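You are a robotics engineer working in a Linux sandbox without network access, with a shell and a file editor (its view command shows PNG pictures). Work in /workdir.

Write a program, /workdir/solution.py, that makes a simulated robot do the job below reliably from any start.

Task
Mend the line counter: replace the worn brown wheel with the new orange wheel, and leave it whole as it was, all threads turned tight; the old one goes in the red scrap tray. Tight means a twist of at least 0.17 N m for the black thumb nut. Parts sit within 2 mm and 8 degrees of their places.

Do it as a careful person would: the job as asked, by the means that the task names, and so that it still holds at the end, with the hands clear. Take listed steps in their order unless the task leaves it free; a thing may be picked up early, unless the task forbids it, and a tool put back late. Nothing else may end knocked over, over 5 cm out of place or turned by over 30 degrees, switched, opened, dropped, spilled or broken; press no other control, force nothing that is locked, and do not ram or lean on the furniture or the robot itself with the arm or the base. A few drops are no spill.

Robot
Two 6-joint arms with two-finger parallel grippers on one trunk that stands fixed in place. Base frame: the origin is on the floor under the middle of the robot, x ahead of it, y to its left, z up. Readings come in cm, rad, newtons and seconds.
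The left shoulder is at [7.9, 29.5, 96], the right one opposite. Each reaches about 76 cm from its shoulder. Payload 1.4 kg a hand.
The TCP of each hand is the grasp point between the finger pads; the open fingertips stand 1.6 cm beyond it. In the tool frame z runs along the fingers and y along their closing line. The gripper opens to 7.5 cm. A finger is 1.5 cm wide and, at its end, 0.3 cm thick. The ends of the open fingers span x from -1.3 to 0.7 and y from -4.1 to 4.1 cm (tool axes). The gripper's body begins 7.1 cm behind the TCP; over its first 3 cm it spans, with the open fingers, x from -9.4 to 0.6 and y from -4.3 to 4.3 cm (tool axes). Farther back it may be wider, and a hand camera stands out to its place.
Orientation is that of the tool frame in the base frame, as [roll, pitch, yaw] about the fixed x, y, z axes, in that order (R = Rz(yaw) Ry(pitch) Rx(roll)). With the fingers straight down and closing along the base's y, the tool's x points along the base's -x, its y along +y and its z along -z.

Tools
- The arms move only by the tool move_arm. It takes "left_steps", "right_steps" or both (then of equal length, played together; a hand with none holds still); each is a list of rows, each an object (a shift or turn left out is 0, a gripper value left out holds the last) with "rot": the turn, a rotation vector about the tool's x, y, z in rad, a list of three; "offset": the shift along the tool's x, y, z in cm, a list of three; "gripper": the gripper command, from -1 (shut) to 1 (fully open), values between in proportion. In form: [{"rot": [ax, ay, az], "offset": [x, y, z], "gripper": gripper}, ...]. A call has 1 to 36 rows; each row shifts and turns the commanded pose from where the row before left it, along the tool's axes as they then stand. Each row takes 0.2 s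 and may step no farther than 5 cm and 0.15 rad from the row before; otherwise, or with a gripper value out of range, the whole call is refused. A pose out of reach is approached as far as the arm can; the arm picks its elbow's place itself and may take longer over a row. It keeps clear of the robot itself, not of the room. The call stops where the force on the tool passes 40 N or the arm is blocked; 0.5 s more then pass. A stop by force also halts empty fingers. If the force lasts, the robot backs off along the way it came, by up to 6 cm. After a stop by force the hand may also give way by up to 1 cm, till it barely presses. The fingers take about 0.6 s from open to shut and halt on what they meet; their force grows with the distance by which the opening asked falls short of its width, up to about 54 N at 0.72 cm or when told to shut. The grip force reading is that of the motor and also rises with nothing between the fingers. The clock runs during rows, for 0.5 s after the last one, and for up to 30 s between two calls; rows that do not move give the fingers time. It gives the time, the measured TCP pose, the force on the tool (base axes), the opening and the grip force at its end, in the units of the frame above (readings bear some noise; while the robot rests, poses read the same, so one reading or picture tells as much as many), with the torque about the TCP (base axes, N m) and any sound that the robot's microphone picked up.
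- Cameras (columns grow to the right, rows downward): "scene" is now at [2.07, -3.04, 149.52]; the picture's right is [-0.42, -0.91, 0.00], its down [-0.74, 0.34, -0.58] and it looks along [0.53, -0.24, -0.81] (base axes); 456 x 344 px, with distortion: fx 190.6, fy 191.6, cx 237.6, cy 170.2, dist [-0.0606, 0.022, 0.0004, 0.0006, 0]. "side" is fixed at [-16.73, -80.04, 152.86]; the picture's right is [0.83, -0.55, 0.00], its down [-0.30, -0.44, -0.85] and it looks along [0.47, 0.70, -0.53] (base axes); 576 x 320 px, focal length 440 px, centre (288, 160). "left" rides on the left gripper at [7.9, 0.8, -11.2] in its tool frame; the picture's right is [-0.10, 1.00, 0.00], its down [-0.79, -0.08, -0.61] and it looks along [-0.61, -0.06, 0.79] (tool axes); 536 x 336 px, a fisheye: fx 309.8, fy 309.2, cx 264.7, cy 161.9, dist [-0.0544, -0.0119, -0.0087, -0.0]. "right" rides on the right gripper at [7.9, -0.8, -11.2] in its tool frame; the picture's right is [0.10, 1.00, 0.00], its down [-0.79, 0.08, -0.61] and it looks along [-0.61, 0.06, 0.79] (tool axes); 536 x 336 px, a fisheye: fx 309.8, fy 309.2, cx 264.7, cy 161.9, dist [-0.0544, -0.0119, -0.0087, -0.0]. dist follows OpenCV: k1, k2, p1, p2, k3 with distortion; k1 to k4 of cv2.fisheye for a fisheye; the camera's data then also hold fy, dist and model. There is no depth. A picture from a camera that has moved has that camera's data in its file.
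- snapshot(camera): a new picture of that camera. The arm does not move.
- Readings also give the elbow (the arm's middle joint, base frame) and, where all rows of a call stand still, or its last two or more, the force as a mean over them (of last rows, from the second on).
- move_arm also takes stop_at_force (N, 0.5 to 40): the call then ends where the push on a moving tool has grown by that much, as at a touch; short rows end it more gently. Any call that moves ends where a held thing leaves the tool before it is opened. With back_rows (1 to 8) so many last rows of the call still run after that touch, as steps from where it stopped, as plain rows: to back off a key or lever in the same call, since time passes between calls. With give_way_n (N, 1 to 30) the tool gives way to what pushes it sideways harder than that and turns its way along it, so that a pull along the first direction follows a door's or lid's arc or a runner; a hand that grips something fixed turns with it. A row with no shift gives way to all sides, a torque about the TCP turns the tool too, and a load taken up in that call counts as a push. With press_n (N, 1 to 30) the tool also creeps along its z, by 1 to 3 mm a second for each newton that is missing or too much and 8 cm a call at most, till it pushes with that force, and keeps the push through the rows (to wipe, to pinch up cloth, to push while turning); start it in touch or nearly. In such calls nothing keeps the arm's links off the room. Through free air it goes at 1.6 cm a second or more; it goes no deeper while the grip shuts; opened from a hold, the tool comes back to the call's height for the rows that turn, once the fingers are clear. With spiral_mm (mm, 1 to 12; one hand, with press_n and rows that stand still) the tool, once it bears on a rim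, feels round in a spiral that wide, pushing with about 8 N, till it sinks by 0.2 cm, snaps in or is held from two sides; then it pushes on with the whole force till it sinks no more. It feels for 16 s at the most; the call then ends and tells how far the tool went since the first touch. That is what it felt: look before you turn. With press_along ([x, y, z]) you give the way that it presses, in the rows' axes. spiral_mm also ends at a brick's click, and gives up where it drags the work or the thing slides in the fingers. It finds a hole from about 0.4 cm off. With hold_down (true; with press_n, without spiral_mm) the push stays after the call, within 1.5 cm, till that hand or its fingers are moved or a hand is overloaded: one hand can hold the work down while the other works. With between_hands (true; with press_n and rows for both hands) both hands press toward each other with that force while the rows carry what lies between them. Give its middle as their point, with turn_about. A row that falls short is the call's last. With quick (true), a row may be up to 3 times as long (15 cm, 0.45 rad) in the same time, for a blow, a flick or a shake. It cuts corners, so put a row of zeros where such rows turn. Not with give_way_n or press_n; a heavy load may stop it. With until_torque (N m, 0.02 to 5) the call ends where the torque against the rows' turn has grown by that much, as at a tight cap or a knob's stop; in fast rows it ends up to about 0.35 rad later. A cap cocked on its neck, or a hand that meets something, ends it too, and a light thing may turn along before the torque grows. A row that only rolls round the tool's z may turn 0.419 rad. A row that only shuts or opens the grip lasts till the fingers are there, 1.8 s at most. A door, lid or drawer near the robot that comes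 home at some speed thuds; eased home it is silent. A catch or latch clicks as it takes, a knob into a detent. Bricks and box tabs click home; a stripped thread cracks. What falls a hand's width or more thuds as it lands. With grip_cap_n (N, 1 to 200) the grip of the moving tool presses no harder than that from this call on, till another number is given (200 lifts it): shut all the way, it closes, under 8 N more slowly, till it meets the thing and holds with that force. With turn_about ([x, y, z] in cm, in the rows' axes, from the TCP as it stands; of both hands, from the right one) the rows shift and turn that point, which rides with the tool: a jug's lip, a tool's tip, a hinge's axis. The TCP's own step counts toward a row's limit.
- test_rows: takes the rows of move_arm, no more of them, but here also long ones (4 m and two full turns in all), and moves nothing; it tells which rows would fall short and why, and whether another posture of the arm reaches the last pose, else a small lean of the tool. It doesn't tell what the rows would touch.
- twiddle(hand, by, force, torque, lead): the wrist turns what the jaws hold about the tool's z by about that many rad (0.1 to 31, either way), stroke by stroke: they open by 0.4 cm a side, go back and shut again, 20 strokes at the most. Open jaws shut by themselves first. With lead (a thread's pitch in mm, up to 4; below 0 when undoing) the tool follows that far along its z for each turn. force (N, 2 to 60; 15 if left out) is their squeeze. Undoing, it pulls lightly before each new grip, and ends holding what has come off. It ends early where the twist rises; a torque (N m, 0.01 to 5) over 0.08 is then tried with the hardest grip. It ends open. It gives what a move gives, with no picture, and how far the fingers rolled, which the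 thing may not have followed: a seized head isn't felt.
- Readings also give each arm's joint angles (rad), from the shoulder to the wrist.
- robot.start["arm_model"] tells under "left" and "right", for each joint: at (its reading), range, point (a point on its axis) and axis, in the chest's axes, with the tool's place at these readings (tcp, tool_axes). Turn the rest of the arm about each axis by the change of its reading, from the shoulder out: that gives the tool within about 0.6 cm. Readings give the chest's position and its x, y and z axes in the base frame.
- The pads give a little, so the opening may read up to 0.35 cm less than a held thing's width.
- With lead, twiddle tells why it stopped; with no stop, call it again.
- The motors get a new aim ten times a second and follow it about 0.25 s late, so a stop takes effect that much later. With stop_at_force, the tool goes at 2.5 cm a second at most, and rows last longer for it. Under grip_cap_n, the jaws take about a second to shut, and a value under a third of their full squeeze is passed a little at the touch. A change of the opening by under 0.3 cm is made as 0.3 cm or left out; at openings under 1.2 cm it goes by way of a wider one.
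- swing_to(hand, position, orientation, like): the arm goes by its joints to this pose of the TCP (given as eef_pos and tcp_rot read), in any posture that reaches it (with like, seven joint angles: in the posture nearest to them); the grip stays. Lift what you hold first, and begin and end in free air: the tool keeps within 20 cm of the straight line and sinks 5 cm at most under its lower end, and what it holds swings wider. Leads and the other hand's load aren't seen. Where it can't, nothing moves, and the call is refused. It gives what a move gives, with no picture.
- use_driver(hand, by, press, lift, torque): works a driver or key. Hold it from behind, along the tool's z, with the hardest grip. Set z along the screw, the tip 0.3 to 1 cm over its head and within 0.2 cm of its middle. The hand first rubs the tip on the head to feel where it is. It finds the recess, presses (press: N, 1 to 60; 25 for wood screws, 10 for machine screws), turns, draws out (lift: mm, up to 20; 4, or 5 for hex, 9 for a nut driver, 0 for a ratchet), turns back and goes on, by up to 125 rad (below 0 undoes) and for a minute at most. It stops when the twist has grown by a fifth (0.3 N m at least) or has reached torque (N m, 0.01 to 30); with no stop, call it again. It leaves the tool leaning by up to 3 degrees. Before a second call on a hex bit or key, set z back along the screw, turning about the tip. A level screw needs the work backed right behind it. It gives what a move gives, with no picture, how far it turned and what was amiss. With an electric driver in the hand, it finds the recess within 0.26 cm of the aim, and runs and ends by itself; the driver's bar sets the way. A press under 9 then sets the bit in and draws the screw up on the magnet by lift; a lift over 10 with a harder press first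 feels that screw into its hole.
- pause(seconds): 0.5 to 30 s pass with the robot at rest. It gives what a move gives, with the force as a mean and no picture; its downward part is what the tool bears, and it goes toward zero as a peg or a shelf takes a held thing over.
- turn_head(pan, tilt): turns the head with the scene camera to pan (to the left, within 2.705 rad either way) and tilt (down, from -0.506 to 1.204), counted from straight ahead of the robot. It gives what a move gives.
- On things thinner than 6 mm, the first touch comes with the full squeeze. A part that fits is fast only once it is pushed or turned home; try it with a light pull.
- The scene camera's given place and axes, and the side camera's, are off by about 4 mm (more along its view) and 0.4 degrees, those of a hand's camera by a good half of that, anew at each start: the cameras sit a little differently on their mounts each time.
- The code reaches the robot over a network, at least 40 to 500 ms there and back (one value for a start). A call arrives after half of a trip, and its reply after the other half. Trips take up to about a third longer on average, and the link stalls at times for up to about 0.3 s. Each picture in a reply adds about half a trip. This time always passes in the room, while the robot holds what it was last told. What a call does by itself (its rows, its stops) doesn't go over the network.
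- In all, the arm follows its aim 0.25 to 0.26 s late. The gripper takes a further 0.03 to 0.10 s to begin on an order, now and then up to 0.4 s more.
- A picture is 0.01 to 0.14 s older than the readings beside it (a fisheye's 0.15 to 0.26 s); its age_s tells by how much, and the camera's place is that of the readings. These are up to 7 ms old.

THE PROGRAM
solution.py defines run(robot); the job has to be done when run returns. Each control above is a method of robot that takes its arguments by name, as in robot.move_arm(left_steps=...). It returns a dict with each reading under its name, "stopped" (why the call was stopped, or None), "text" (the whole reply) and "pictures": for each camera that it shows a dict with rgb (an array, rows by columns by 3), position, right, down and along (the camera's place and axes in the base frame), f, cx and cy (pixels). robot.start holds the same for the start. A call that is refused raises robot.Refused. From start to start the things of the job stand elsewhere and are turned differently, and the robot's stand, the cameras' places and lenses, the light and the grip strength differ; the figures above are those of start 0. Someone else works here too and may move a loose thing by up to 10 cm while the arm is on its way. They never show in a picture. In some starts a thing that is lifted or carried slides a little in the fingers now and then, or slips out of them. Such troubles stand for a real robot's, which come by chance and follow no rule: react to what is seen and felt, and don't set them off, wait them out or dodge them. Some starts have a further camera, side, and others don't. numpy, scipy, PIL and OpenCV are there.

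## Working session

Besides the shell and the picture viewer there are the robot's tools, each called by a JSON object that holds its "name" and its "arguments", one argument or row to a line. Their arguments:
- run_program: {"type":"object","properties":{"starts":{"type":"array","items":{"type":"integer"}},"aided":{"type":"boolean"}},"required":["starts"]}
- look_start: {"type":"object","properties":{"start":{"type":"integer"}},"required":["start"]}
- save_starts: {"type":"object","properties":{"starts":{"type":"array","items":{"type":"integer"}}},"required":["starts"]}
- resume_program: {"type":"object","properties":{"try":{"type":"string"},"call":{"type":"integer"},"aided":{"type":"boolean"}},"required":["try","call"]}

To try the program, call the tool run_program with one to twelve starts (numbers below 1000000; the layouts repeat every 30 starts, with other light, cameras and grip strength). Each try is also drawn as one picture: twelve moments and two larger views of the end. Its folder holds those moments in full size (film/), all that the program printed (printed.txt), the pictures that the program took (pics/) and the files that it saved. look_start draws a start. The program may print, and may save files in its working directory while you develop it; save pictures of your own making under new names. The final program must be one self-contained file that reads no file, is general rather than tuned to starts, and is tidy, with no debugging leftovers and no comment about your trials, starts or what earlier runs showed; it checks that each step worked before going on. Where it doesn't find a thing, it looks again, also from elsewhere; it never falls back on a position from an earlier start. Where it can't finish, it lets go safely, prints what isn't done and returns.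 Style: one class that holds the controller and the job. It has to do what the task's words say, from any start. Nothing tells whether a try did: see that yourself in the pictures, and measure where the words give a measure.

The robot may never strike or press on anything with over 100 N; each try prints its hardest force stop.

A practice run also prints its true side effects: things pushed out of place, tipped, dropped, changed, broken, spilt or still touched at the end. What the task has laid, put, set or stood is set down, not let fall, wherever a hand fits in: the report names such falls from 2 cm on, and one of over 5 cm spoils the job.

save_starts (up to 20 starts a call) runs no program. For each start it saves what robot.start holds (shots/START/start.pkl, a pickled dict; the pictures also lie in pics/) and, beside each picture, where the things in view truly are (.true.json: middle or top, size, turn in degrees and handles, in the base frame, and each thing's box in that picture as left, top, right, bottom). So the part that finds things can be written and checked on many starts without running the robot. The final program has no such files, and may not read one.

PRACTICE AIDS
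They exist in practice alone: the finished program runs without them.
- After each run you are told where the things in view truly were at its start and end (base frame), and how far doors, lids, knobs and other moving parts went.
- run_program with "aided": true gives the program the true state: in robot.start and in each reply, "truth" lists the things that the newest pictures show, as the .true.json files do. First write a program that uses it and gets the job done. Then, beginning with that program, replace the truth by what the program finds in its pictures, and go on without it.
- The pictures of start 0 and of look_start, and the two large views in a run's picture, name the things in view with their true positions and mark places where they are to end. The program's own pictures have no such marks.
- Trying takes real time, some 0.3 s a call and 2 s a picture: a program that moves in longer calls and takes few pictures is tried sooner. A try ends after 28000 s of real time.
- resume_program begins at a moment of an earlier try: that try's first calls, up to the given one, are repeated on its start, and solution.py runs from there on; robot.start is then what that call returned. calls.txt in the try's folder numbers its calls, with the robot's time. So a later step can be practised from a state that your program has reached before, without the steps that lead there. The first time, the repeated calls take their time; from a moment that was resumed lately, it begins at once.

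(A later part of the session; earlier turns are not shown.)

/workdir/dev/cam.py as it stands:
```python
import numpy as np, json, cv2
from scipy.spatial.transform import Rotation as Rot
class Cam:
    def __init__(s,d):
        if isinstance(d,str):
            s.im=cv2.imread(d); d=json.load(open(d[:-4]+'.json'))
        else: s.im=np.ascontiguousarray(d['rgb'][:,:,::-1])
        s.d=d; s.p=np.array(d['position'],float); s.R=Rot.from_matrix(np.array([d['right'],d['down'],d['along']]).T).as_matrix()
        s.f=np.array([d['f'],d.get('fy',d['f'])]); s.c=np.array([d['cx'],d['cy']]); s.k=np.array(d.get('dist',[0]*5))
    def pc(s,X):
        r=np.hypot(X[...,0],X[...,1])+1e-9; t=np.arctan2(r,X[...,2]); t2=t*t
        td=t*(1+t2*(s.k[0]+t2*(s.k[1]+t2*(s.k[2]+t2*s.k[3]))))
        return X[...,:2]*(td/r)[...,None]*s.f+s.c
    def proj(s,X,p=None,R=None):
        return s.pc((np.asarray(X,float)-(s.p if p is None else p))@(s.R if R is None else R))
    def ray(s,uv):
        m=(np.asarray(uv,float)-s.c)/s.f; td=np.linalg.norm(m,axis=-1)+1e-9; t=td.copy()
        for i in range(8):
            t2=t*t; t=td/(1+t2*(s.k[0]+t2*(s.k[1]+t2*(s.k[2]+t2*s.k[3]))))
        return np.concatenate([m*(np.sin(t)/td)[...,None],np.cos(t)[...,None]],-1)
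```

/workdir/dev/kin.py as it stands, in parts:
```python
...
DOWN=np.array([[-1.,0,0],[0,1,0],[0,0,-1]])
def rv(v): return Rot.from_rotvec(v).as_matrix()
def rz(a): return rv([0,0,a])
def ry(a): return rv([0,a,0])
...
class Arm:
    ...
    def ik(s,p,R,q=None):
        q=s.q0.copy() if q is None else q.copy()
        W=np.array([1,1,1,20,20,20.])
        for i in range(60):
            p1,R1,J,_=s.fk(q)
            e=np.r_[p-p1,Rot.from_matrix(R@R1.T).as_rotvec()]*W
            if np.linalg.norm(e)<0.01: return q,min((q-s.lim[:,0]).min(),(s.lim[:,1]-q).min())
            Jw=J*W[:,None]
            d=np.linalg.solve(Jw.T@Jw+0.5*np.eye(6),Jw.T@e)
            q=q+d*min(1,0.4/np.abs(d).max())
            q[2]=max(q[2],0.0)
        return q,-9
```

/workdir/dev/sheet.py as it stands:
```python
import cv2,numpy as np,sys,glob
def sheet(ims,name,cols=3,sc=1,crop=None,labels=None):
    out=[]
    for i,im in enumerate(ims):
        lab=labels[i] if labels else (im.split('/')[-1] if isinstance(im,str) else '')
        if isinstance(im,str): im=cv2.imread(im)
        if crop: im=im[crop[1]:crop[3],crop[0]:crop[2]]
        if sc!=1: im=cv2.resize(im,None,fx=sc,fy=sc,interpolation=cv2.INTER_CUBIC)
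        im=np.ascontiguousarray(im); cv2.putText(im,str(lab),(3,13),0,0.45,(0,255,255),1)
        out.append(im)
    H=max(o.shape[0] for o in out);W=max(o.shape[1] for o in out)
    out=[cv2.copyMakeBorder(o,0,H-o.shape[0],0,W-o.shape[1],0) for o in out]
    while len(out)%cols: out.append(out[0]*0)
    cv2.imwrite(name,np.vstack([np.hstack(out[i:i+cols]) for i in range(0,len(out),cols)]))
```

View /tmp/a.png

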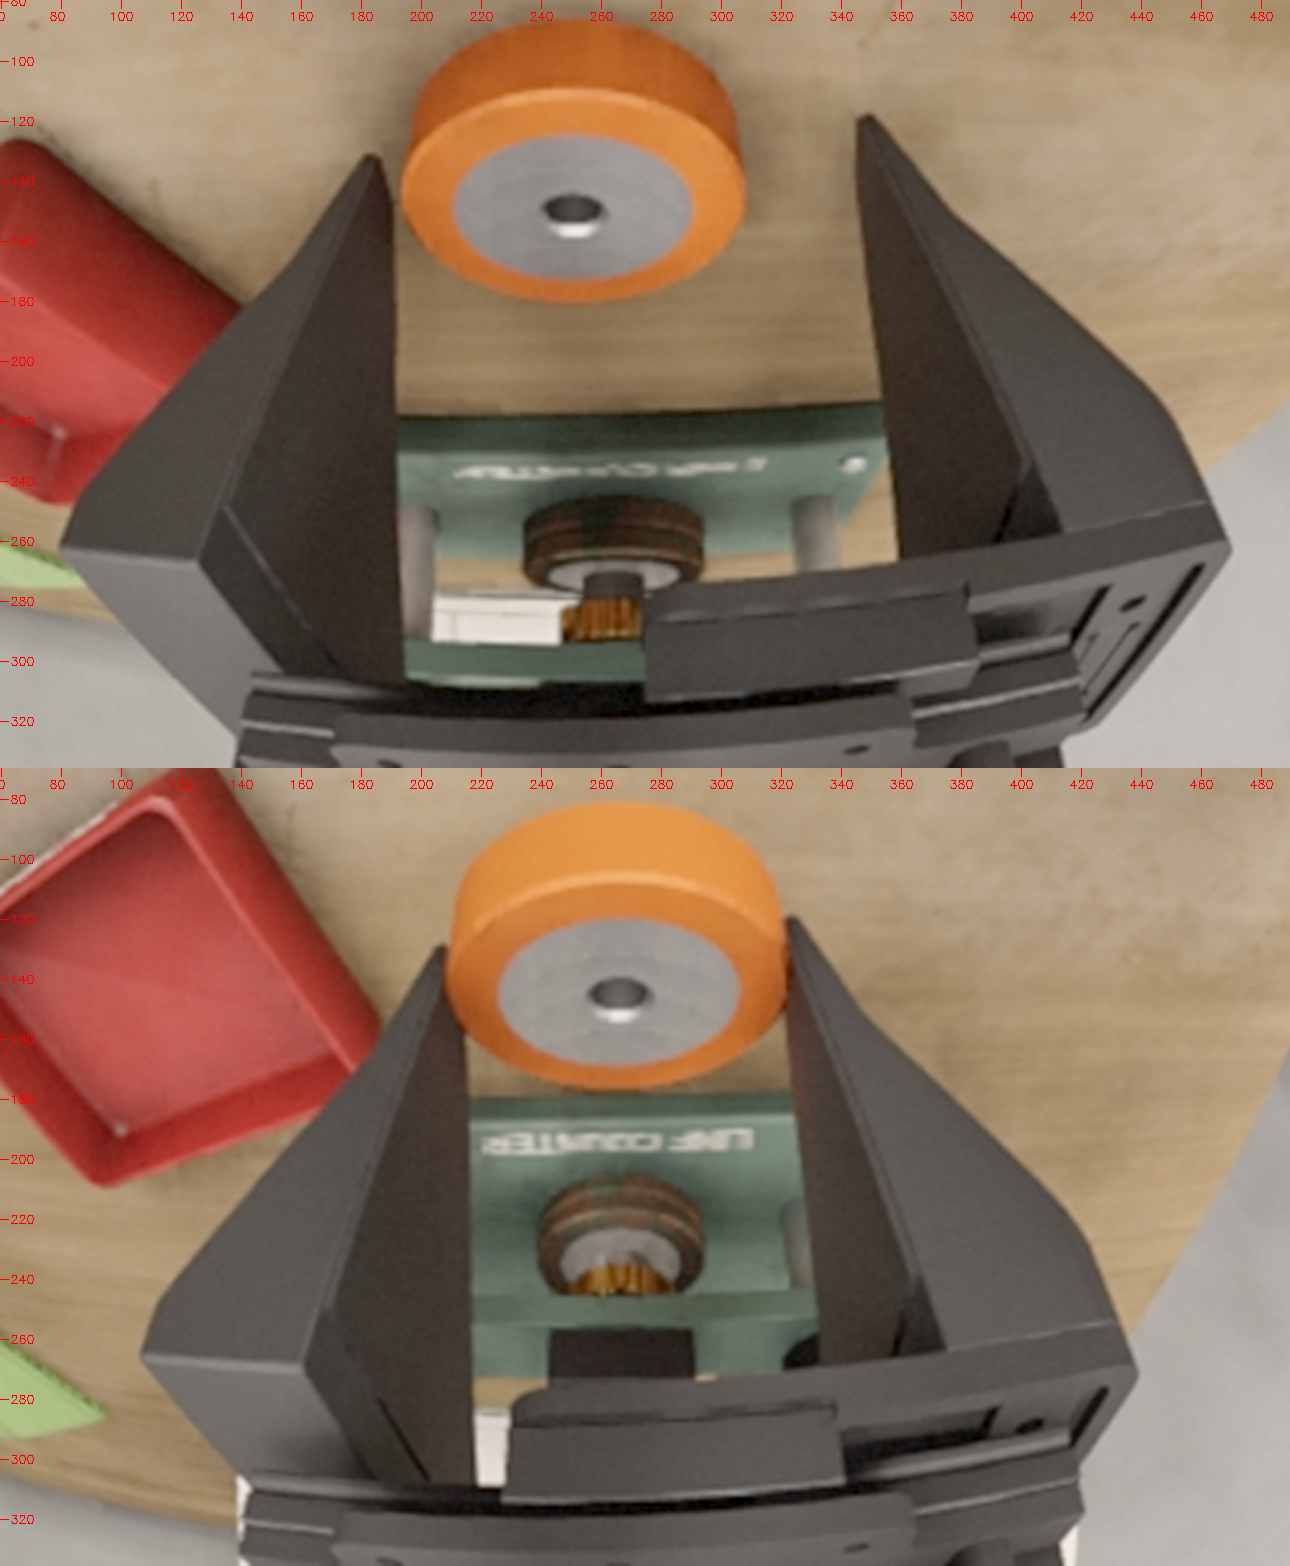

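```bash
cd /workdir; cat > /tmp/f.py <<'E'
import sys; sys.path.insert(0,'dev')
from cam import *
import pickle
np.set_printoptions(precision=3,suppress=True,linewidth=200)
st,log=pickle.load(open('runs/004_start10/log.pkl','rb'))
last=None;snaps=[]
for n,k,r in log:
    if n=='snapshot': snaps.append((Cam(r['pictures']['left']),last))
    else: last=r
def mount(c,r,h='left'):
    p=np.array(r[h+'_eef_pos']);R=Rot.from_euler('xyz',r[h+'_tcp_rot']).as_matrix()
    return R.T@(c.p-p),R.T@c.R
for c,r in snaps[-5:]: m=mount(c,r);print(m[0],Rot.from_matrix(m[1]).as_rotvec(),r['left_finger_gap'],r['left_gripper_force'])
for s in range(4):
    d=pickle.load(open(f'shots/{s}/start.pkl','rb'))
    for h in('left','right'):
        c=Cam(d['pictures'][h]);m_=mount(c,d,h);print(s,h,m_[0],Rot.from_matrix(m_[1]).as_rotvec(),c.f,c.c,c.k)
c,r=snaps[-1];mp,mR=mount(c,r)
def onplane(uv,y):
    d=mR@c.ray(uv);return mp+d*(y-mp[1])/d[1]
for uv in [(186,131),(189.5,146),(192,200),(195,305),(181,143),(160,195),(135,248)]: print('L',uv,onplane(uv,-3.75))
for uv in [(347,118),(345,136),(352,200),(359,265),(353,132),(378,185),(403,232)]: print('R',uv,onplane(uv,3.75))
g=r['left_finger_gap']
def tri(a,b,sg):
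    d1=mR@c.ray(a);d2=mR@c.ray(b);o2=mp+[0,sg*(7.5-g)/2,0]
    t=np.linalg.lstsq(np.c_[d1,-d2],o2-mp,rcond=None)[0];return mp+d1*t[0],o2+d2*t[1]
for a,b,sg in [((184,131),(207,129),-1),((80,261),(107,266),-1),((126,267),(161,268),-1),((349,118),(324,119),1),((470,262),(439,271),1),((275,283),(231,282),1),((378,152),(350,153),1),((156,169),(181,170),-1)]: print(a,tri(a,b,sg))
E
python3 /tmp/f.py
```

```text
[  7.988   0.753 -11.11 ] [-0.495 -0.549  1.605] 7.5 0.0
[  7.989   0.804 -10.957] [-0.496 -0.544  1.607] 7.5 0.1
[  7.964   0.831 -11.045] [-0.497 -0.549  1.604] 7.5 0.1
[  7.987   0.728 -11.061] [-0.502 -0.548  1.602] 7.5 0.1
[  7.928   0.834 -11.073] [-0.496 -0.548  1.605] 5.05 60.4
0 left [  7.947   0.798 -11.105] [-0.498 -0.548  1.601] [309.8 309.2] [264.7 161.9] [-0.054 -0.012 -0.009 -0.   ]
0 right [  7.907  -0.789 -11.108] [-0.534 -0.484  1.416] [309.8 309.2] [264.7 161.9] [-0.054 -0.012 -0.009 -0.   ]
1 left [  7.943   0.808 -11.125] [-0.496 -0.546  1.602] [309.8 309.2] [264.7 161.9] [-0.054 -0.012 -0.009 -0.   ]
1 right [  7.927  -0.819 -11.102] [-0.533 -0.482  1.415] [309.8 309.2] [264.7 161.9] [-0.054 -0.012 -0.009 -0.   ]
2 left [  7.959   0.799 -11.097] [-0.498 -0.547  1.603] [309.8 309.2] [264.7 161.9] [-0.054 -0.012 -0.009 -0.   ]
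2 right [  7.943  -0.818 -11.096] [-0.536 -0.484  1.416] [309.8 309.2] [264.7 161.9] [-0.054 -0.012 -0.009 -0.   ]
3 left [  7.965   0.79  -11.077] [-0.497 -0.546  1.601] [309.8 309.2] [264.7 161.9] [-0.054 -0.012 -0.009 -0.   ]
3 right [  7.915  -0.801 -11.087] [-0.533 -0.482  1.415] [309.8 309.2] [264.7 161.9] [-0.054 -0.012 -0.009 -0.   ]
L (186, 131) [ 0.584 -3.75   1.438]
L (189.5, 146) [-0.245 -3.75   1.339]
L (192, 200) [-2.151 -3.75  -0.559]
L (195, 305) [-4.935 -3.75  -4.922]
L (181, 143) [ 0.616 -3.75   0.351]
L (160, 195) [ 0.772 -3.75  -3.259]
L (135, 248) [ 1.209 -3.75  -6.056]
R (347, 118) [1.18  3.75  0.342]
R (345, 136) [0.105 3.75  0.549]
R (352, 200) [-1.867  3.75  -1.631]
R (359, 265) [-3.36   3.75  -4.157]
R (353, 132) [ 1.162  3.75  -0.772]
R (378, 185) [ 1.414  3.75  -4.264]
R (403, 232) [ 1.875  3.75  -6.582]
(184, 131) (array([ 0.284, -4.051,  1.972]), array([ 0.262, -4.052,  1.959]))
(80, 261) (array([ 0.778, -6.157, -6.441]), array([ 0.742, -6.161, -6.501]))
(126, 267) (array([ 0.838, -4.12 , -6.539]), array([ 0.854, -4.121, -6.515]))
(349, 118) (array([0.523, 4.131, 1.442]), array([0.548, 4.132, 1.457]))
(470, 262) (array([ 0.465,  6.391, -7.217]), array([ 0.462,  6.391, -7.225]))
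(275, 283) (array([ 0.453,  0.364, -6.816]), array([ 0.49 ,  0.368, -6.75 ]))
(378, 152) (array([ 0.401,  4.787, -1.242]), array([ 0.442,  4.789, -1.212]))
(156, 169) (array([ 0.162, -4.818, -0.861]), array([ 0.06 , -4.833, -0.947]))
```

```bash
cd /workdir; cat > dev/vis.py <<'E'
import numpy as np, cv2
from scipy.spatial import ConvexHull
from scipy.spatial.transform import Rotation

COLOURS = {'wood': (140, 105, 65), 'green': (78, 100, 80), 'steel': (130, 120, 112), 'black': (30, 27, 26),
           'white': (205, 190, 175), 'brown': (92, 62, 40), 'orange': (210, 100, 25), 'brass': (140, 85, 20),
           'red': (150, 25, 20), 'finger': (36, 30, 27), 'bore': (50,46,42)}

def frame(p=(0, 0, 0), rot=(0, 0, 0)):
    T = np.eye(4)
    T[:3, :3] = rot if np.ndim(rot) == 2 else Rotation.from_rotvec(rot).as_matrix()
    T[:3, 3] = p
    return T
inv = np.linalg.inv
def apply(T, pts): return np.asarray(pts, float) @ T[:3, :3].T + T[:3, 3]
def turn_of(T): return Rotation.from_matrix(T[:3, :3]).as_rotvec()
def tone(rgb):
    l = np.log(np.asarray(rgb, np.float32) + 10)
    return np.stack([l.mean(-1), 3 * (l[..., 0] - l[..., 1]), 1.5 * (l[..., 1] - l[..., 2])], -1)
NAMES=list(COLOURS); TONES=tone(list(COLOURS.values()))

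def hull(pts, colour, weight=1.0, name=''):
    h = ConvexHull(pts)
    eq = h.equations
    f, k = np.nonzero(h.neighbors > np.arange(len(eq))[:, None])
    g = h.neighbors[f, k]
    ends = np.stack([h.simplices[f, (k + 1) % 3], h.simplices[f, (k + 2) % 3]], 1)
    real = (eq[f, :3] * eq[g, :3]).sum(1) < 1 - 1e-8
    mid = h.points.mean(0)
    return dict(planes=np.unique(eq.round(7), axis=0), ends=h.points[ends[real]], faces=eq[np.stack([f, g], 1)[real]],
                mid=mid, reach=np.linalg.norm(h.points - mid, axis=1).max(), colour=NAMES.index(colour), weight=weight,name=name)

def solid(colour, rings, at=(0, 0), half=(0, 0), weight=1.0,name=''):
    n = 32 if rings[0][0] > 0.7 else 16
    a = (np.arange(n) + 0.5) * 2 * np.pi / n
    u = np.stack([np.cos(a), np.sin(a)], 1)
    grow = 1 + (np.pi / n) ** 2 / 3
    return hull(np.vstack([np.c_[at + np.sign(u) * half + u * r * grow, np.full(n, z)] for r, z in rings]), colour, weight,name)

def project(pic, X):
    k = pic['dist']
    r = np.hypot(X[..., 0], X[..., 1]) + 1e-9
    t = np.arctan2(r, X[..., 2])
    t = t * (1 + k[0] * t**2 + k[1] * t**4 + k[2] * t**6 + k[3] * t**8)
    return X[..., :2] * (t / r)[..., None] * [pic['f'], pic['fy']] + [pic['cx'], pic['cy']]

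def rays(pic, uv):
    k = pic['dist']
    m = (np.asarray(uv, float) - [pic['cx'], pic['cy']]) / [pic['f'], pic['fy']]
    d = t = np.linalg.norm(m, axis=-1) + 1e-9
    for _ in range(6):
        t = np.minimum(d / (1 + k[0] * t**2 + k[1] * t**4 + k[2] * t**6 + k[3] * t**8), 1.3)
    return np.concatenate([m * (np.sin(t) / d)[..., None], np.cos(t)[..., None]], -1)

def cast(scene, dirs):
    """scene: list of (solid, pose in the camera's frame)"""
    depth, which = np.full(len(dirs), np.inf), np.full(len(dirs), -1)
    for i, (s, T) in enumerate(scene):
        mid = apply(T, s['mid'])
        near = np.nonzero(mid @ mid - (dirs @ mid) ** 2 < s['reach'] ** 2)[0]
        if not len(near): continue
        n = s['planes'][:, :3] @ T[:3, :3].T
        along = dirs[near] @ n.T
        t = (n @ T[:3, 3] - s['planes'][:, 3]) / np.where(np.abs(along) < 1e-9, 1e-9, along)
        enter = np.where(along < 0, t, -np.inf).max(1)
        hit = (enter < np.where(along >= 0, t, np.inf).min(1)) & (enter > 0) & (enter < depth[near])
        depth[near[hit]], which[near[hit]] = enter[hit], i
    return depth, which

def outline(pic, solids, T, others, step=2.5, margin=1.5):
    eye = inv(T)[:3, 3]
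    P, D, O = [], [], []
    for i, s in enumerate(solids):
        if not s['weight']: continue
        front = s['faces'] @ np.r_[eye, 1] > 0
        e = s['ends'][front[:, 0] != front[:, 1]]
        if not len(e): continue
        uv = project(pic, apply(T, e))
        length = np.linalg.norm(uv[:, 1] - uv[:, 0], axis=1) + 1e-9
        end = np.cumsum(length)
        at = np.arange(step / 2, end[-1], step)
        j = np.searchsorted(end, at)
        P.append(e[j, 1] + (e[j, 0] - e[j, 1]) * ((end[j] - at) / length[j])[:, None])
        D.append(np.c_[e[j, 1] - e[j, 0], np.tile(s['mid'], (len(j), 1))])
        O.append(np.full(len(j), i))
    P, D, O = np.vstack(P), np.vstack(D), np.concatenate(O)
    X = apply(T, P)
    uv = project(pic, X)
    d = D[:, :3] / np.linalg.norm(D[:, :3], axis=1)[:, None]
    n = (project(pic, apply(T, P + 0.01 * d)) - uv)[:, ::-1] * [1, -1]
    n /= np.linalg.norm(n, axis=1)[:, None] + 1e-12
    n *= np.sign(((uv - project(pic, apply(T, P + 0.01 * (D[:, 3:] - P)))) * n).sum(1))[:, None]
    h, w = pic['rgb'].shape[:2]
    ok = (uv > 3).all(1) & (uv < [w - 4, h - 4]).all(1) & (X[:, 2] > 0.5 * np.linalg.norm(X, axis=1))
    P, O, X, uv, n = P[ok], O[ok], X[ok], uv[ok], n[ok]
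    scene = [(s, T) for s in solids] + others
    colour = np.array([s['colour'] for s, _ in scene] + [0])
    offs = np.array([-margin, -0.4, 0.4, margin, -3 * margin, 3 * margin])
    depth, which = cast(scene, rays(pic, uv + offs[:, None, None] * n).reshape(-1, 3))
    depth, which = depth.reshape(6, -1), which.reshape(6, -1)
    c = colour[which]
    ok = (which[1] == O) & (c[0] == c[1]) & (c[2] == c[3]) & (c[1] != c[2]) & (depth[2] > np.linalg.norm(X, axis=1) - 0.3)
    fing=NAMES.index('finger')
    ok &= (c[1] == fing) | (c != fing).all(0)
    weight = np.array([s['weight'] for s in solids])[O]
    return dict(P=P[ok], uv=uv[ok], n=n[ok], step=(TONES[c[2]] - TONES[c[1]])[ok], w=weight[ok], owner=O[ok], out=c[2][ok])

def sample(img, uv):
    uv = uv.astype(np.float32)
    return cv2.remap(img, uv[..., 0], uv[..., 1], cv2.INTER_LINEAR, borderMode=cv2.BORDER_REPLICATE)

def prep(pic):
    if 'tone' not in pic:
        pic['soft'] = cv2.GaussianBlur(pic['rgb'].astype(np.float32), (0, 0), 0.6)
        pic['tone'] = tone(pic['soft'])
    return pic

def likeness(diff, step):
    size = np.linalg.norm(step, axis=-1)
    along = (diff * step).sum(-1) / size
    across = np.sqrt(np.maximum((diff**2).sum(-1) - along**2, 0))
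    return np.maximum(along - 0.5 * across, 0) / size

def match(pic, o, reach):
    t = np.arange(-reach - 3, reach + 3.01, 0.5)
    line = o['uv'][:, None] + t[:, None] * o['n'][:, None]
    tones = sample(pic['tone'], line)
    score = likeness(tones[:, 6:] - tones[:, :-6], o['step'][:, None])[:, 3:-3]
    tt = t[6:-6]
    best = (np.sqrt(score) * np.exp(-0.5 * (tt / reach) ** 2)).argmax(1)
    rows = np.arange(len(best))
    k = best
    for _ in range(4):
        k = np.where(score[rows, np.minimum(k + 1, len(tt) - 1)] > score[rows, k], np.minimum(k + 1, len(tt) - 1), k)
        k = np.where(score[rows, np.maximum(k - 1, 0)] > score[rows, k], np.maximum(k - 1, 0), k)
    at = tt[k]
    s = np.arange(-2, 2.01, 0.5)
    for _ in range(2):
        rgb = sample(pic['soft'], o['uv'][:, None] + (at[:, None] + s)[..., None] * o['n'][:, None])
        jump = rgb[:, -1] - rgb[:, 0]
        mean = rgb.mean(1, keepdims=True)
        grey = mean[:, 0] / np.linalg.norm(mean[:, 0], axis=1, keepdims=True).clip(1)
        axis = jump - 0.8 * grey * (jump * grey).sum(1, keepdims=True)
        slope = np.maximum(np.diff((rgb * axis[:, None]).sum(2), axis=1), 0) ** 2 + 1e-9
        at = at + (slope * (s[1:] - 0.25)).sum(1) / slope.sum(1)
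    return at, np.clip(score[rows, k] / 0.35, 0, 1) * (score[rows, k] > 0.12)

def search(pic, solids, T, others, reach, rolls=(0,), scales=(1,)):
    o = outline(pic, solids, T, others, step=5)
    if len(o['P']) < 8: return T
    pitch = 2 if reach <= 24 else 3
    img = cv2.GaussianBlur(pic['tone'], (0, 0), pitch / 2)
    g = np.arange(-reach, reach + 0.1, pitch)
    shifts = np.stack(np.meshgrid(g, g), -1).reshape(-1, 2)
    mid = apply(T, o['P'].mean(0))
    view = mid / np.linalg.norm(mid)
    best = (-1, T)
    for roll in rolls:
        for scale in scales:
            U = frame(mid * (scale - 1), view * roll) @ T
            at = project(pic, apply(U, o['P']))[:, None] + shifts
            diff = sample(img, at + pitch * o['n'][:, None]) - sample(img, at - pitch * o['n'][:, None])
            score = o['w'] @ np.minimum(likeness(diff, o['step'][:, None]), 0.5) * (1 - 0.15 * (shifts**2).sum(1) / reach**2)
            if score.max() > best[0]:
                to = rays(pic, project(pic, mid) + shifts[score.argmax()])
                best = (score.max(), frame(rot=np.cross(view, to)) @ U)
    return best[1]

def fit(pic, solids, T, others, prior, spread, reaches=(6, 4, 3, 2.5), info=False):
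    """prior: pose in the camera's frame; spread: 6x6 whitening matrix for (shift, turn) in the body's frame"""
    for reach in reaches:
        o = outline(pic, solids, T, others)
        if len(o['P']) < 6: return T, 0.0, o, np.zeros((6,6))
        at, w0 = match(pic, o, reach)
        goal = o['uv'] + at[:, None] * o['n']
        for cut in (1.5 * reach, reach, 0.7 * reach, 0.7 * reach):
            X = apply(T, o['P'])
            uv = project(pic, X)
            miss = ((goal - uv) * o['n']).sum(1)
            G = np.stack([((project(pic, X + 0.01 * a) - uv) * o['n']).sum(1) for a in T[:3, :3].T], 1) * 100
            J = np.c_[G, np.cross(o['P'], G)]
            w = w0 * o['w'] * np.maximum(1 - (miss / cut) ** 2, 0) ** 2
            off = inv(prior) @ T
            H = J.T @ (J * w[:, None])
            S = spread.T @ spread
            d = np.linalg.solve(H + S, J.T @ (w * miss) - S @ np.r_[off[:3, 3], turn_of(off)])
            T = T @ frame(d[:3], d[3:])
    o['miss'], o['w0'], o['goal'] = miss, w0, goal
    good = (o['w'] * (w0 > 0) * (np.abs(miss) < 1.2)).sum() / o['w'].sum()
    return T, good, o, H

def draw(pic, o, sc=3, crop=None):
    im = cv2.resize(np.clip(255*(pic['rgb'][:, :, ::-1]/255.)**0.7,0,255).astype(np.uint8), None, fx=sc, fy=sc, interpolation=cv2.INTER_CUBIC)
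    if 'goal' in o:
        for uv, g, m, n, w in zip(o['uv'], o['goal'], o['miss'], o['n'], o['w0']):
            a = (g - m * n + .5) * sc - .5; b = (g + .5) * sc - .5
            col = (0, 255, 0) if w > 0 and abs(m) < 1.2 else ((0, 0, 255) if w > 0 else (255, 0, 255))
            if w > 0: cv2.line(im, tuple((a*16).astype(int)), tuple((b*16).astype(int)), (0, 255, 255), 1, cv2.LINE_AA, 4)
            cv2.circle(im, tuple((a*16).astype(int)), 16, col, -1, cv2.LINE_AA, 4)
    if crop: im = im[crop[1]*sc:crop[3]*sc, crop[0]*sc:crop[2]*sc]
    return im
E
cat > dev/model.py <<'E'
from vis import *
G=dict(px0=-4.0,px1=5.6,py=7.5,pz=1.2,pr=0.15,sx=3.95,sy=6.5,sr=0.33,sz=1.4,postr=0.7,rolx=3.67,rolr=0.85,rolz=3.4,rolz0=1.8,
       bx=1.5,br=1.0,bb=0.1,dx=1.3,dy=2.0,lx0=-0.33,lx1=0.85,ly=1.56,nutr=1.22,wr=2.6,wb=0.12,hub=1.78,gearr=1.42,spr=0.8,
       studr=0.3,studz=7.5,axr=0.3,axz=6.3)
def rod(c,r,z0,z1,b=0,**k):
    return solid(c,[(r,z0),(r,z1)] if not b else [(r-b,z0),(r,z0+b),(r,z1-b),(r-b,z1)],**k)
def build(g):
    g=type('G',(),g); m={}
    cx=(g.px0+g.px1)/2
    m['base']=[solid('green',[(g.pr*.7,0),(g.pr,g.pr*.5),(g.pr,g.pz-g.pr),(g.pr*.7,g.pz-.3*g.pr),(0.01,g.pz)],at=(cx,0),half=((g.px1-g.px0)/2-g.pr,g.py-g.pr),name='plate')]
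    m['base']+=[solid('white',[(g.sr,g.pz),(g.sr*.8,g.sz)],at=(cx+a*g.sx,b*g.sy),name='screw') for a in(-1,1) for b in(-1,1)]
    m['base']+=[rod('steel',g.postr,1.2,5.6,at=(0,b*5.8),name='post',weight=.5) for b in(-1,1)]
    m['base']+=[rod('white',g.rolr,g.rolz0,g.rolz,at=(g.rolx,0),name='roller')]
    m['bridge']=[rod('green',g.br,0,1,g.bb,half=(g.bx-g.br,7-g.br),name='bridge'),rod('black',.15,1,2.8,.1,half=(g.dx-.15,g.dy-.15),name='dial'),
                 rod('white',.01,2.8,2.81,at=((g.lx0+g.lx1)/2,0),half=((g.lx1-g.lx0)/2,g.ly),name='label')]
    m['nut']=[rod('black',g.nutr,0,1.4,.08,name='nut')]
    for k,c in(('old','brown'),('new','orange')):
        m[k]=[rod(c,g.wr,0,1.6,g.wb,name=k),rod('steel',g.hub,1.59,1.61,name='hub')]
    m['gear']=[rod('brass',g.gearr,0,1,name='gear')]
    m['spacer']=[rod('white',g.spr,0,1,name='spacer')]
    return m
SEATS={'bridge':(0,0,5.6),'nutL':(0,5.8,6.6),'nutR':(0,-5.8,6.6),'old':(0,0,1.8),'spacer':(0,0,3.4),'gear':(0,0,4.4)}
def moved(s,T):
    R,t=T[:3,:3],T[:3,3]
    def pl(e): n=e[...,:3]@R.T; return np.concatenate([n,e[...,3:]-(n@t)[...,None]],-1)
    return dict(s,planes=pl(s['planes']),faces=pl(s['faces']),ends=apply(T,s['ends']),mid=apply(T,s['mid']))
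def counter(m,parts=SEATS):
    out=list(m['base'])
    for k in parts:
        out+=[moved(s,frame(SEATS[k])) for s in m[k[:3] if k.startswith('nut') else k]]
    return out
def fingers(gap):
    out=[]
    for s in(-1,1):
        prof=[(1.6,0.0,0.3),(-1.0,-2.0,1.05),(-7,-6,2.8)]
        for (z0,x0,t0),(z1,x1,t1) in zip(prof,prof[1:]):
            out.append(hull([(x,s*(gap/2+y),z) for z,xb,t in((z0,x0,t0),(z1,x1,t1)) for x,y in((.55,0),(.55,t),(xb,0),(xb,0.3))],'finger',name='finger'))
    out.append(hull([(x,y,z) for x in(-3,.8) for y in(-6.5,6.5) for z in(-6.3,-9.5)],'finger',0))
    return out
MOUNT={'left':frame([7.94,.8,-11.1],[-.497,-.547,1.602]),'right':frame([7.93,-.8,-11.1],[-.534,-.483,1.415])}
def campose(pic): return frame(pic['position'],Rotation.from_matrix(np.array([pic['right'],pic['down'],pic['along']]).T).as_matrix())
def toolpose(r,h): return frame(r[h+'_eef_pos'],Rotation.from_euler('xyz',r[h+'_tcp_rot']).as_matrix())
def snaps(path):
    import pickle
    st,log=pickle.load(open(path,'rb'))[:2];last=st;out=[]
    for n,k,r in log:
        if n=='snapshot': out.append((k['camera'],prep(r['pictures'][k['camera']]),last))
        elif 'left_eef_pos' in r: last=r
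    return out
E
cat > /tmp/t.py <<'E'
import sys,time; sys.path.insert(0,'dev')
from model import *
from sheet import sheet
np.set_printoptions(precision=2,suppress=True,linewidth=200)
m=build(G);C=counter(m)
W=frame([46.5,9.5,74])
ims=[];keep=[]
for h,pic,r in snaps('runs/004_start10/log.pkl')[:12]:
    t=time.time()
    tool=campose(pic)@inv(MOUNT[h])
    T0=inv(MOUNT[h])@frame(rot=[0,0,np.radians(4)])@inv(tool)@W
    oth=[(s,inv(MOUNT[h])) for s in fingers(r[h+'_finger_gap'])]
    T=search(pic,C,T0,oth,36,(-.03,0,.03),(.95,1,1.05))
    T,good,o,H=fit(pic,C,T,oth,T,np.diag([1,1,1,10,10,10.]),(8,6,4,3,2.5))
    true=W@inv(T)@inv(MOUNT[h]); e=inv(tool)@true
    print(round(good,2),len(o['P']),e[:3,3],np.degrees(turn_of(e)),round(time.time()-t,2),np.std(o['miss'][np.abs(o['miss'])<1.5]))
    ims.append(draw(pic,o,3,(100,0,420,200)));keep.append(T)
sheet([ims[i] for i in(1,2,3,6)],'/tmp/a.png',2)
import pickle;pickle.dump(keep,open('/tmp/poses.pkl','wb'))
E
python3 /tmp/t.py
```

```text
0.88 509 [-0.1   0.23  0.54] [ 0.11  0.49 -4.18] 0.24 0.4931163155106375
0.85 637 [-0.23  0.05  0.52] [ 0.19  0.35 -4.04] 0.29 0.5289338959328144
0.81 631 [-0.14  0.32  0.68] [ 0.03  1.58 -4.01] 0.27 0.589548248471294
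0.8 644 [-0.18  0.41  0.57] [-0.05  1.1  -3.98] 0.29 0.4688289061538147
0.67 510 [-0.03  0.49  0.54] [-0.62  1.76 -3.84] 0.24 0.5496267592537151
0.82 477 [ 0.32 -0.11  0.47] [ 0.21  0.34 -3.91] 0.22 0.6009527923678541
0.76 508 [ 0.49 -0.41  0.6 ] [-0.59  0.04 -4.34] 0.23 0.5919400166907942
0.81 498 [-0.54  0.1   0.76] [-0.23  0.46 -4.05] 0.24 0.6014820602265832
0.74 525 [-0.53 -0.17  0.57] [ 0.39  0.49 -3.87] 0.25 0.7218502897041745
0.82 617 [-0.    0.06  0.52] [ 0.03  0.99 -4.05] 0.27 0.561339239710454
0.79 561 [-0.15  0.41  0.71] [-0.04  1.41 -3.81] 0.27 0.589098117842741
0.85 486 [-0.16  0.07  0.47] [ 0.23  0.13 -3.89] 0.24 0.5513357489340112
```

View /tmp/a.png

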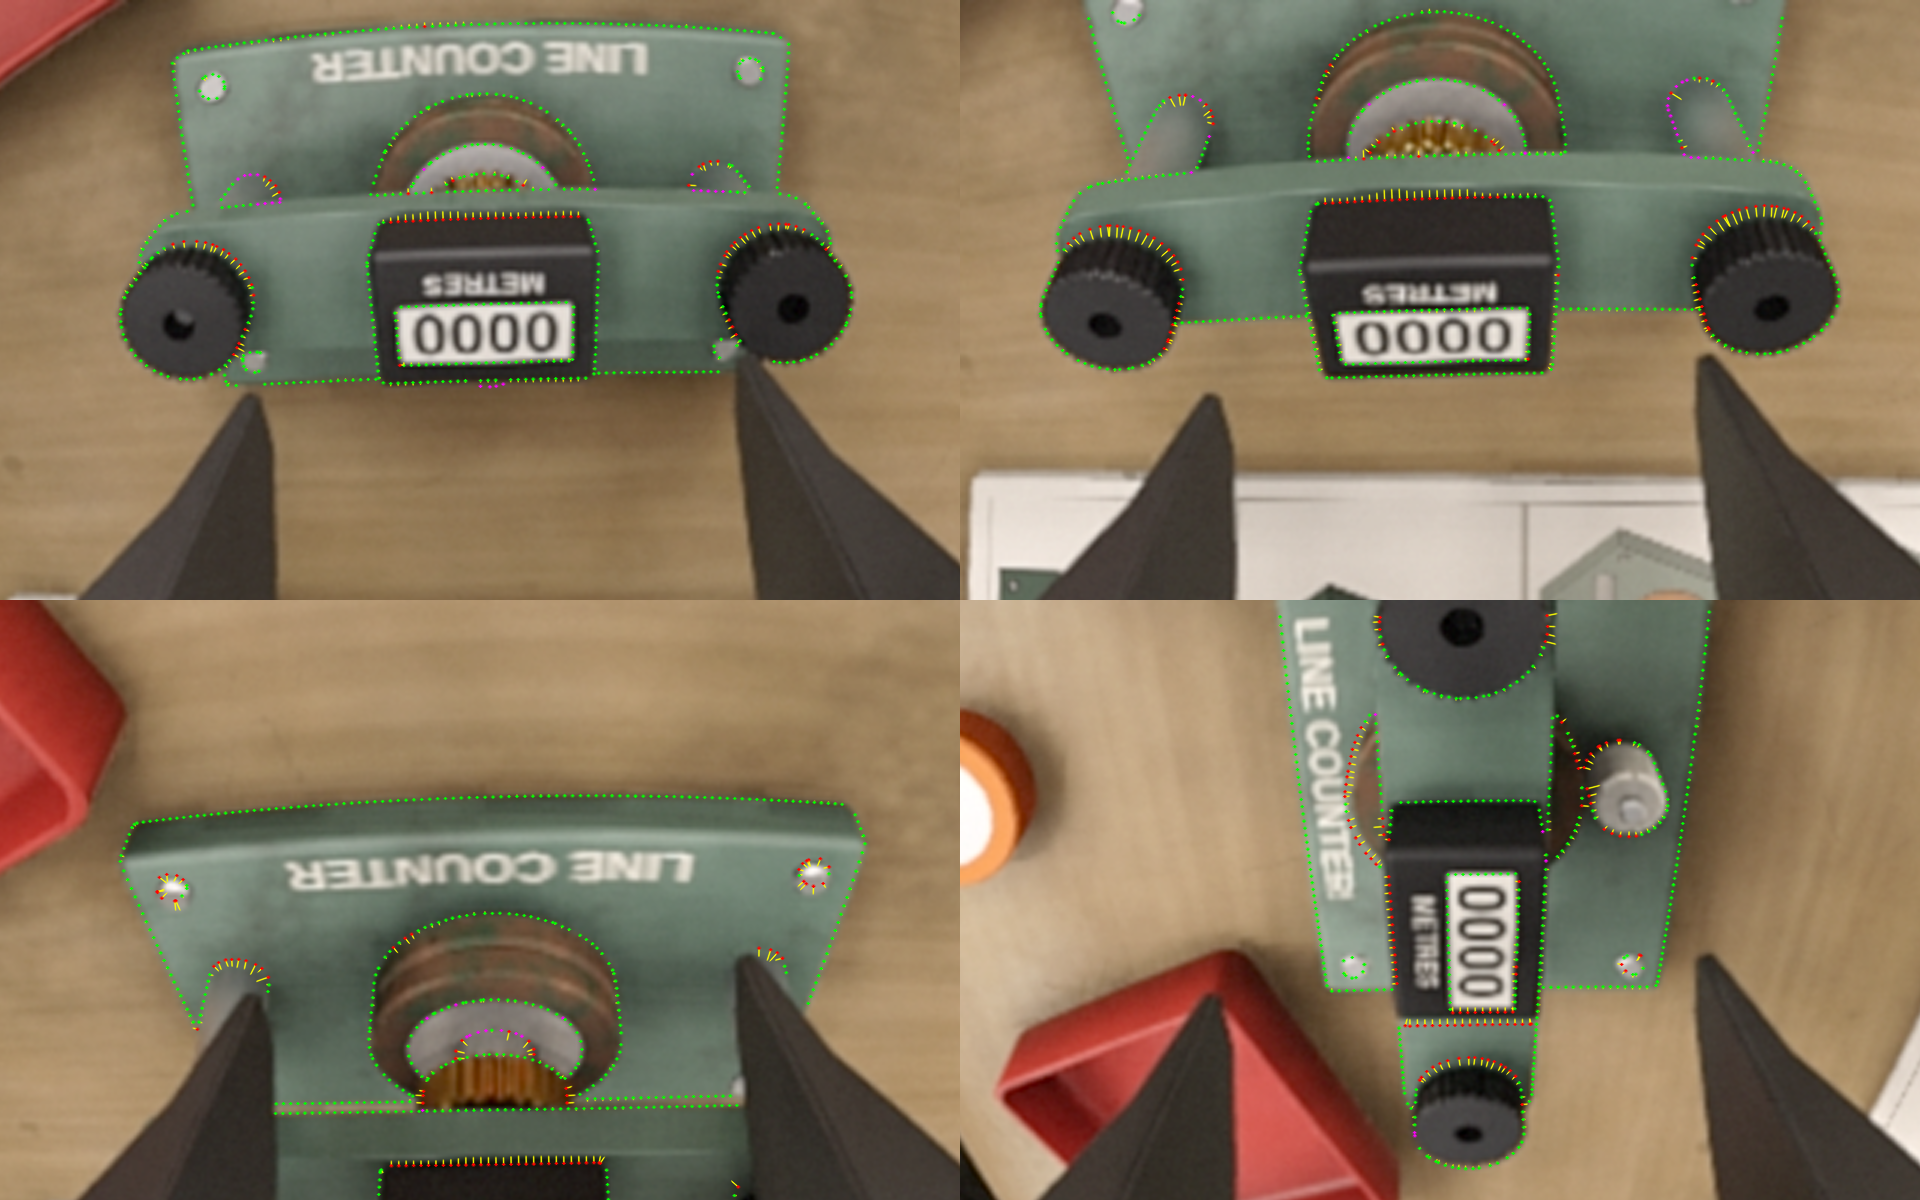

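```bash
cd /workdir; cat > dev/base1.py <<'E'
import sys; sys.path.insert(0,'/workdir/dev')
import pickle,time
E
cat > dev/mk.sh <<'E'
#!/bin/bash
# exploration build: concatenates the dev modules and the given experiment
cd /workdir
( cat dev/vis.py; grep -v '^from vis' dev/model.py; cat dev/kin.py; cat dev/ex.py; cat $1 ) > solution.py
E
chmod +x dev/mk.sh; cat > dev/ex.py <<'E'
np.set_printoptions(precision=2,suppress=True,linewidth=200)
def ori(yaw,tilt): return rz(np.radians(yaw))@ry(-np.radians(tilt))@DOWN
BAND=np.array([5,15,17,13,9,8])*1e-3
class X:
    def __init__(s,robot):
        s.r=robot; s.last=robot.start; s.log=[]
        s.cmd={h:toolpose(s.last,h) for h in('left','right')}
        s.arm={h:Arm(robot.start,h) for h in s.cmd}
    def pose(s,h): return toolpose(s.last,h)
    def q(s,h,T=None):
        T=s.pose(h) if T is None else T
        a=s.arm[h]; return a.ik(T[:3,3],T[:3,:3],np.array(s.last[h+'_joint angles'])[a.k])[0]
    def fk(s,h,q):
        p,R=s.arm[h].fk(q)[:2]; return frame(p,R)
    def call(s,name,**k):
        r=getattr(s.r,name)(**k)
        if 'left_eef_pos' in r: s.last=r
        s.log.append((name,k,r))
        return r
    def line(s,A,B,step=2.5,rstep=0.12,n=None):
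        v=turn_of(inv(A)@B); d=B[:3,3]-A[:3,3]
        n=n or max(1,int(np.ceil(max(np.linalg.norm(d)/step,np.linalg.norm(v)/rstep))))
        return [frame(A[:3,3]+d*f,A[:3,:3]@rv(v*f)) for f in np.arange(1,n+1)/n]
    def play(s,h,path,g=None,**k):
        rows=[]
        for i,T in enumerate(path):
            d=inv(s.cmd[h])@T; s.cmd[h]=T
            row={'offset':d[:3,3].tolist(),'rot':turn_of(d).tolist()}
            gi=g[i] if isinstance(g,list) else g
            if gi is not None: row['gripper']=float(gi)
            rows.append(row)
        for i in range(0,len(rows),36):
            r=s.call('move_arm',**{h+'_steps':rows[i:i+36]},**k)
            if r['stopped'] or any('reach' in k for k in r): print('STOP',r['stopped'],[v for k,v in r.items() if 'reach' in k])
        return r
    def go(s,h,T,g=None,step=2.5,**k): return s.play(h,s.line(s.cmd[h],T,step),g,**k)
    def snap(s,h): return prep(s.call('snapshot',camera=h)['pictures'][h])
    def save(s): pickle.dump((s.r.start,s.log),open('log.pkl','wb'))
E
sed -i 's/for i in range(60):/for i in range(60):/; s/np.linalg.norm(e)<0.01/np.linalg.norm(e)<0.001/' dev/kin.py
cat > /tmp/e.py <<'E'
def run(robot):
    x=X(robot);h='left'
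    x.go('right',frame([25,-28,98],DOWN))
    c=np.array([46.5,9.5,0]);rng=np.random.default_rng(0)
    x.go(h,frame(c+[-3,0,92],ori(0,20)))
    def dither(q,amps,hold):
        return [x.fk(h,q+BAND*a*(-1)**i) for i,a in enumerate(amps) for _ in range(hold)]+[x.fk(h,q)]
    sch={'a':(np.linspace(2,0.5,10),1),'b':(np.linspace(2,0.5,10),2),'c':(np.linspace(1.6,0.7,16),2),'d':(np.linspace(3,0.7,24),1),'e':(np.linspace(1.8,0.8,8),3)}
    for name,(amps,hold) in sch.items():
        for i in range(5):
            T=frame(c+[-1,0,87]+rng.uniform(-1.5,1.5,3),ori(0,20))
            x.go(h,T); q=x.q(h,T); e0=(x.q(h)-q)*1e3
            x.play(h,dither(q,amps,hold))
            print(name,np.round(e0),np.round((x.q(h)-q)*1e3,1),(x.pose(h)[:3,3]-T[:3,3])*10)
            if i<3: x.snap(h)
    T=frame(c+[-1,0,87],ori(0,20));x.go(h,T);q=x.q(h,T)
    x.play(h,dither(q,*sch['c']))
    for a in list(np.arange(0.2,3,0.2))+list(np.arange(2.8,-3,-0.2)):
        x.play(h,[x.fk(h,q+a*BAND)]);print('ramp %.1f'%a,np.round((x.q(h)-q)/BAND,2),np.round((x.q(h)-q)/BAND-a,2))
    x.save()
E
dev/mk.sh /tmp/e.py
```

```text
(no output)
```

{"name": "run_program", "arguments": {
  "starts": [10]
}}

```text
start 10: the program crashed; ended at 7 s after 4 calls; force stops 0; side effects: none; picture: runs/005_start10/film.png
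truly, at the start (base frame, cm): new orange wheel middle [32.0, 9.4, 74.8], turned -103.0 degrees; brass counter gear middle [46.5, 9.5, 78.9], turned -90.0 degrees; dial bridge middle [46.5, 9.5, 81.0], turned -90.0 degrees; black thumb nut middle [46.5, 15.3, 81.3], turned -90.0 degrees; black thumb nut middle [46.5, 3.7, 81.3], turned -90.0 degrees; worn brown wheel middle [46.5, 9.5, 76.6], turned -90.0 degrees; scrap tray top [37.3, -4.2, 74.4], turned -68.0 degrees; red scrap tray middle [37.3, -4.2, 75.5], turned -68.0 degrees; leaflet middle [71.8, 11.3, 87.3], turned -93.0 degrees
truly, at the end (base frame, cm): new orange wheel middle [32.0, 9.4, 74.8], turned -103.0 degrees; brass counter gear middle [46.5, 9.5, 78.9], turned -90.0 degrees; dial bridge middle [46.5, 9.5, 81.0], turned -90.0 degrees; black thumb nut middle [46.5, 15.3, 81.3], turned -90.0 degrees; black thumb nut middle [46.5, 3.7, 81.3], turned -90.0 degrees; worn brown wheel middle [46.5, 9.5, 76.6], turned -90.0 degrees; scrap tray top [37.3, -4.2, 74.4], turned -68.0 degrees; red scrap tray middle [37.3, -4.2, 75.5], turned -68.0 degrees; leaflet middle [71.8, 11.3, 87.3], turned -93.0 degrees; green t-shirt middle [54.9, -48.5, 74.2], its own corners (two of the hem, then the upper outer ends) [[28.9, -66.8, 74.2], [28.9, -30.3, 74.3], [67.6, -21.1, 74.3], [67.6, -76.0, 74.3]], the middle of its top edge [77.3, -48.5, 74.2], 100% lying open
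Traceback (most recent call last):
  File "solution.py", line 335, in run
    x.play(h,dither(q,amps,hold))
    ~~~~~~^^^^^^^^^^^^^^^^^^^^^^^
  File "solution.py", line 317, in play
    r=s.call('move_arm',**{h+'_steps':rows[i:i+36]},**k)
  File "solution.py", line 300, in call
    r=getattr(s.r,name)(**k)
Refused: row 2 steps farther than a row can; nothing moved
```

```bash
cd /workdir; d=$(ls -d runs/* | tail -1); head -62 $d/printed.txt
```

```text
Traceback (most recent call last):
  File "solution.py", line 335, in run
    x.play(h,dither(q,amps,hold))
    ~~~~~~^^^^^^^^^^^^^^^^^^^^^^^
  File "solution.py", line 317, in play
    r=s.call('move_arm',**{h+'_steps':rows[i:i+36]},**k)
  File "solution.py", line 300, in call
    r=getattr(s.r,name)(**k)
Refused: row 2 steps farther than a row can; nothing moved
```

```bash
cd /workdir; ls dev runs; python3 - <<'E'
s=open('dev/ex.py').read()
s=s.replace("""        for i,T in enumerate(path):
            d=inv(s.cmd[h])@T; s.cmd[h]=T
            row={'offset':d[:3,3].tolist(),'rot':turn_of(d).tolist()}
            gi=g[i] if isinstance(g,list) else g
            if gi is not None: row['gripper']=float(gi)
            rows.append(row)
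""","""        for i,U in enumerate(path):
          for T in s.line(s.cmd[h],U,4.9,0.148):
            d=inv(s.cmd[h])@T; s.cmd[h]=T
            row={'offset':d[:3,3].tolist(),'rot':turn_of(d).tolist()}
            gi=g[i] if isinstance(g,list) else g
            if gi is not None: row['gripper']=float(gi)
            rows.append(row)
""").replace("BAND=np.array([5,15,17,13,9,8])*1e-3","BAND=np.array([5,15,-17,13,9,8])*1e-3")
open('dev/ex.py','w').write(s)
E
dev/mk.sh /tmp/e.py; tail -22 solution.py
```

```text
dev:
base0.py
base1.py
cam.py
ex.py
kin.py
mk.sh
model.py
sheet.py
vis.py

runs:
003_start0
004_start10
005_start10
    def snap(s,h): return prep(s.call('snapshot',camera=h)['pictures'][h])
    def save(s): pickle.dump((s.r.start,s.log),open('log.pkl','wb'))
def run(robot):
    x=X(robot);h='left'
    x.go('right',frame([25,-28,98],DOWN))
    c=np.array([46.5,9.5,0]);rng=np.random.default_rng(0)
    x.go(h,frame(c+[-3,0,92],ori(0,20)))
    def dither(q,amps,hold):
        return [x.fk(h,q+BAND*a*(-1)**i) for i,a in enumerate(amps) for _ in range(hold)]+[x.fk(h,q)]
    sch={'a':(np.linspace(2,0.5,10),1),'b':(np.linspace(2,0.5,10),2),'c':(np.linspace(1.6,0.7,16),2),'d':(np.linspace(3,0.7,24),1),'e':(np.linspace(1.8,0.8,8),3)}
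    for name,(amps,hold) in sch.items():
        for i in range(5):
            T=frame(c+[-1,0,87]+rng.uniform(-1.5,1.5,3),ori(0,20))
            x.go(h,T); q=x.q(h,T); e0=(x.q(h)-q)*1e3
            x.play(h,dither(q,amps,hold))
            print(name,np.round(e0),np.round((x.q(h)-q)*1e3,1),(x.pose(h)[:3,3]-T[:3,3])*10)
            if i<3: x.snap(h)
    T=frame(c+[-1,0,87],ori(0,20));x.go(h,T);q=x.q(h,T)
    x.play(h,dither(q,*sch['c']))
    for a in list(np.arange(0.2,3,0.2))+list(np.arange(2.8,-3,-0.2)):
        x.play(h,[x.fk(h,q+a*BAND)]);print('ramp %.1f'%a,np.round((x.q(h)-q)/BAND,2),np.round((x.q(h)-q)/BAND-a,2))
    x.save()
```

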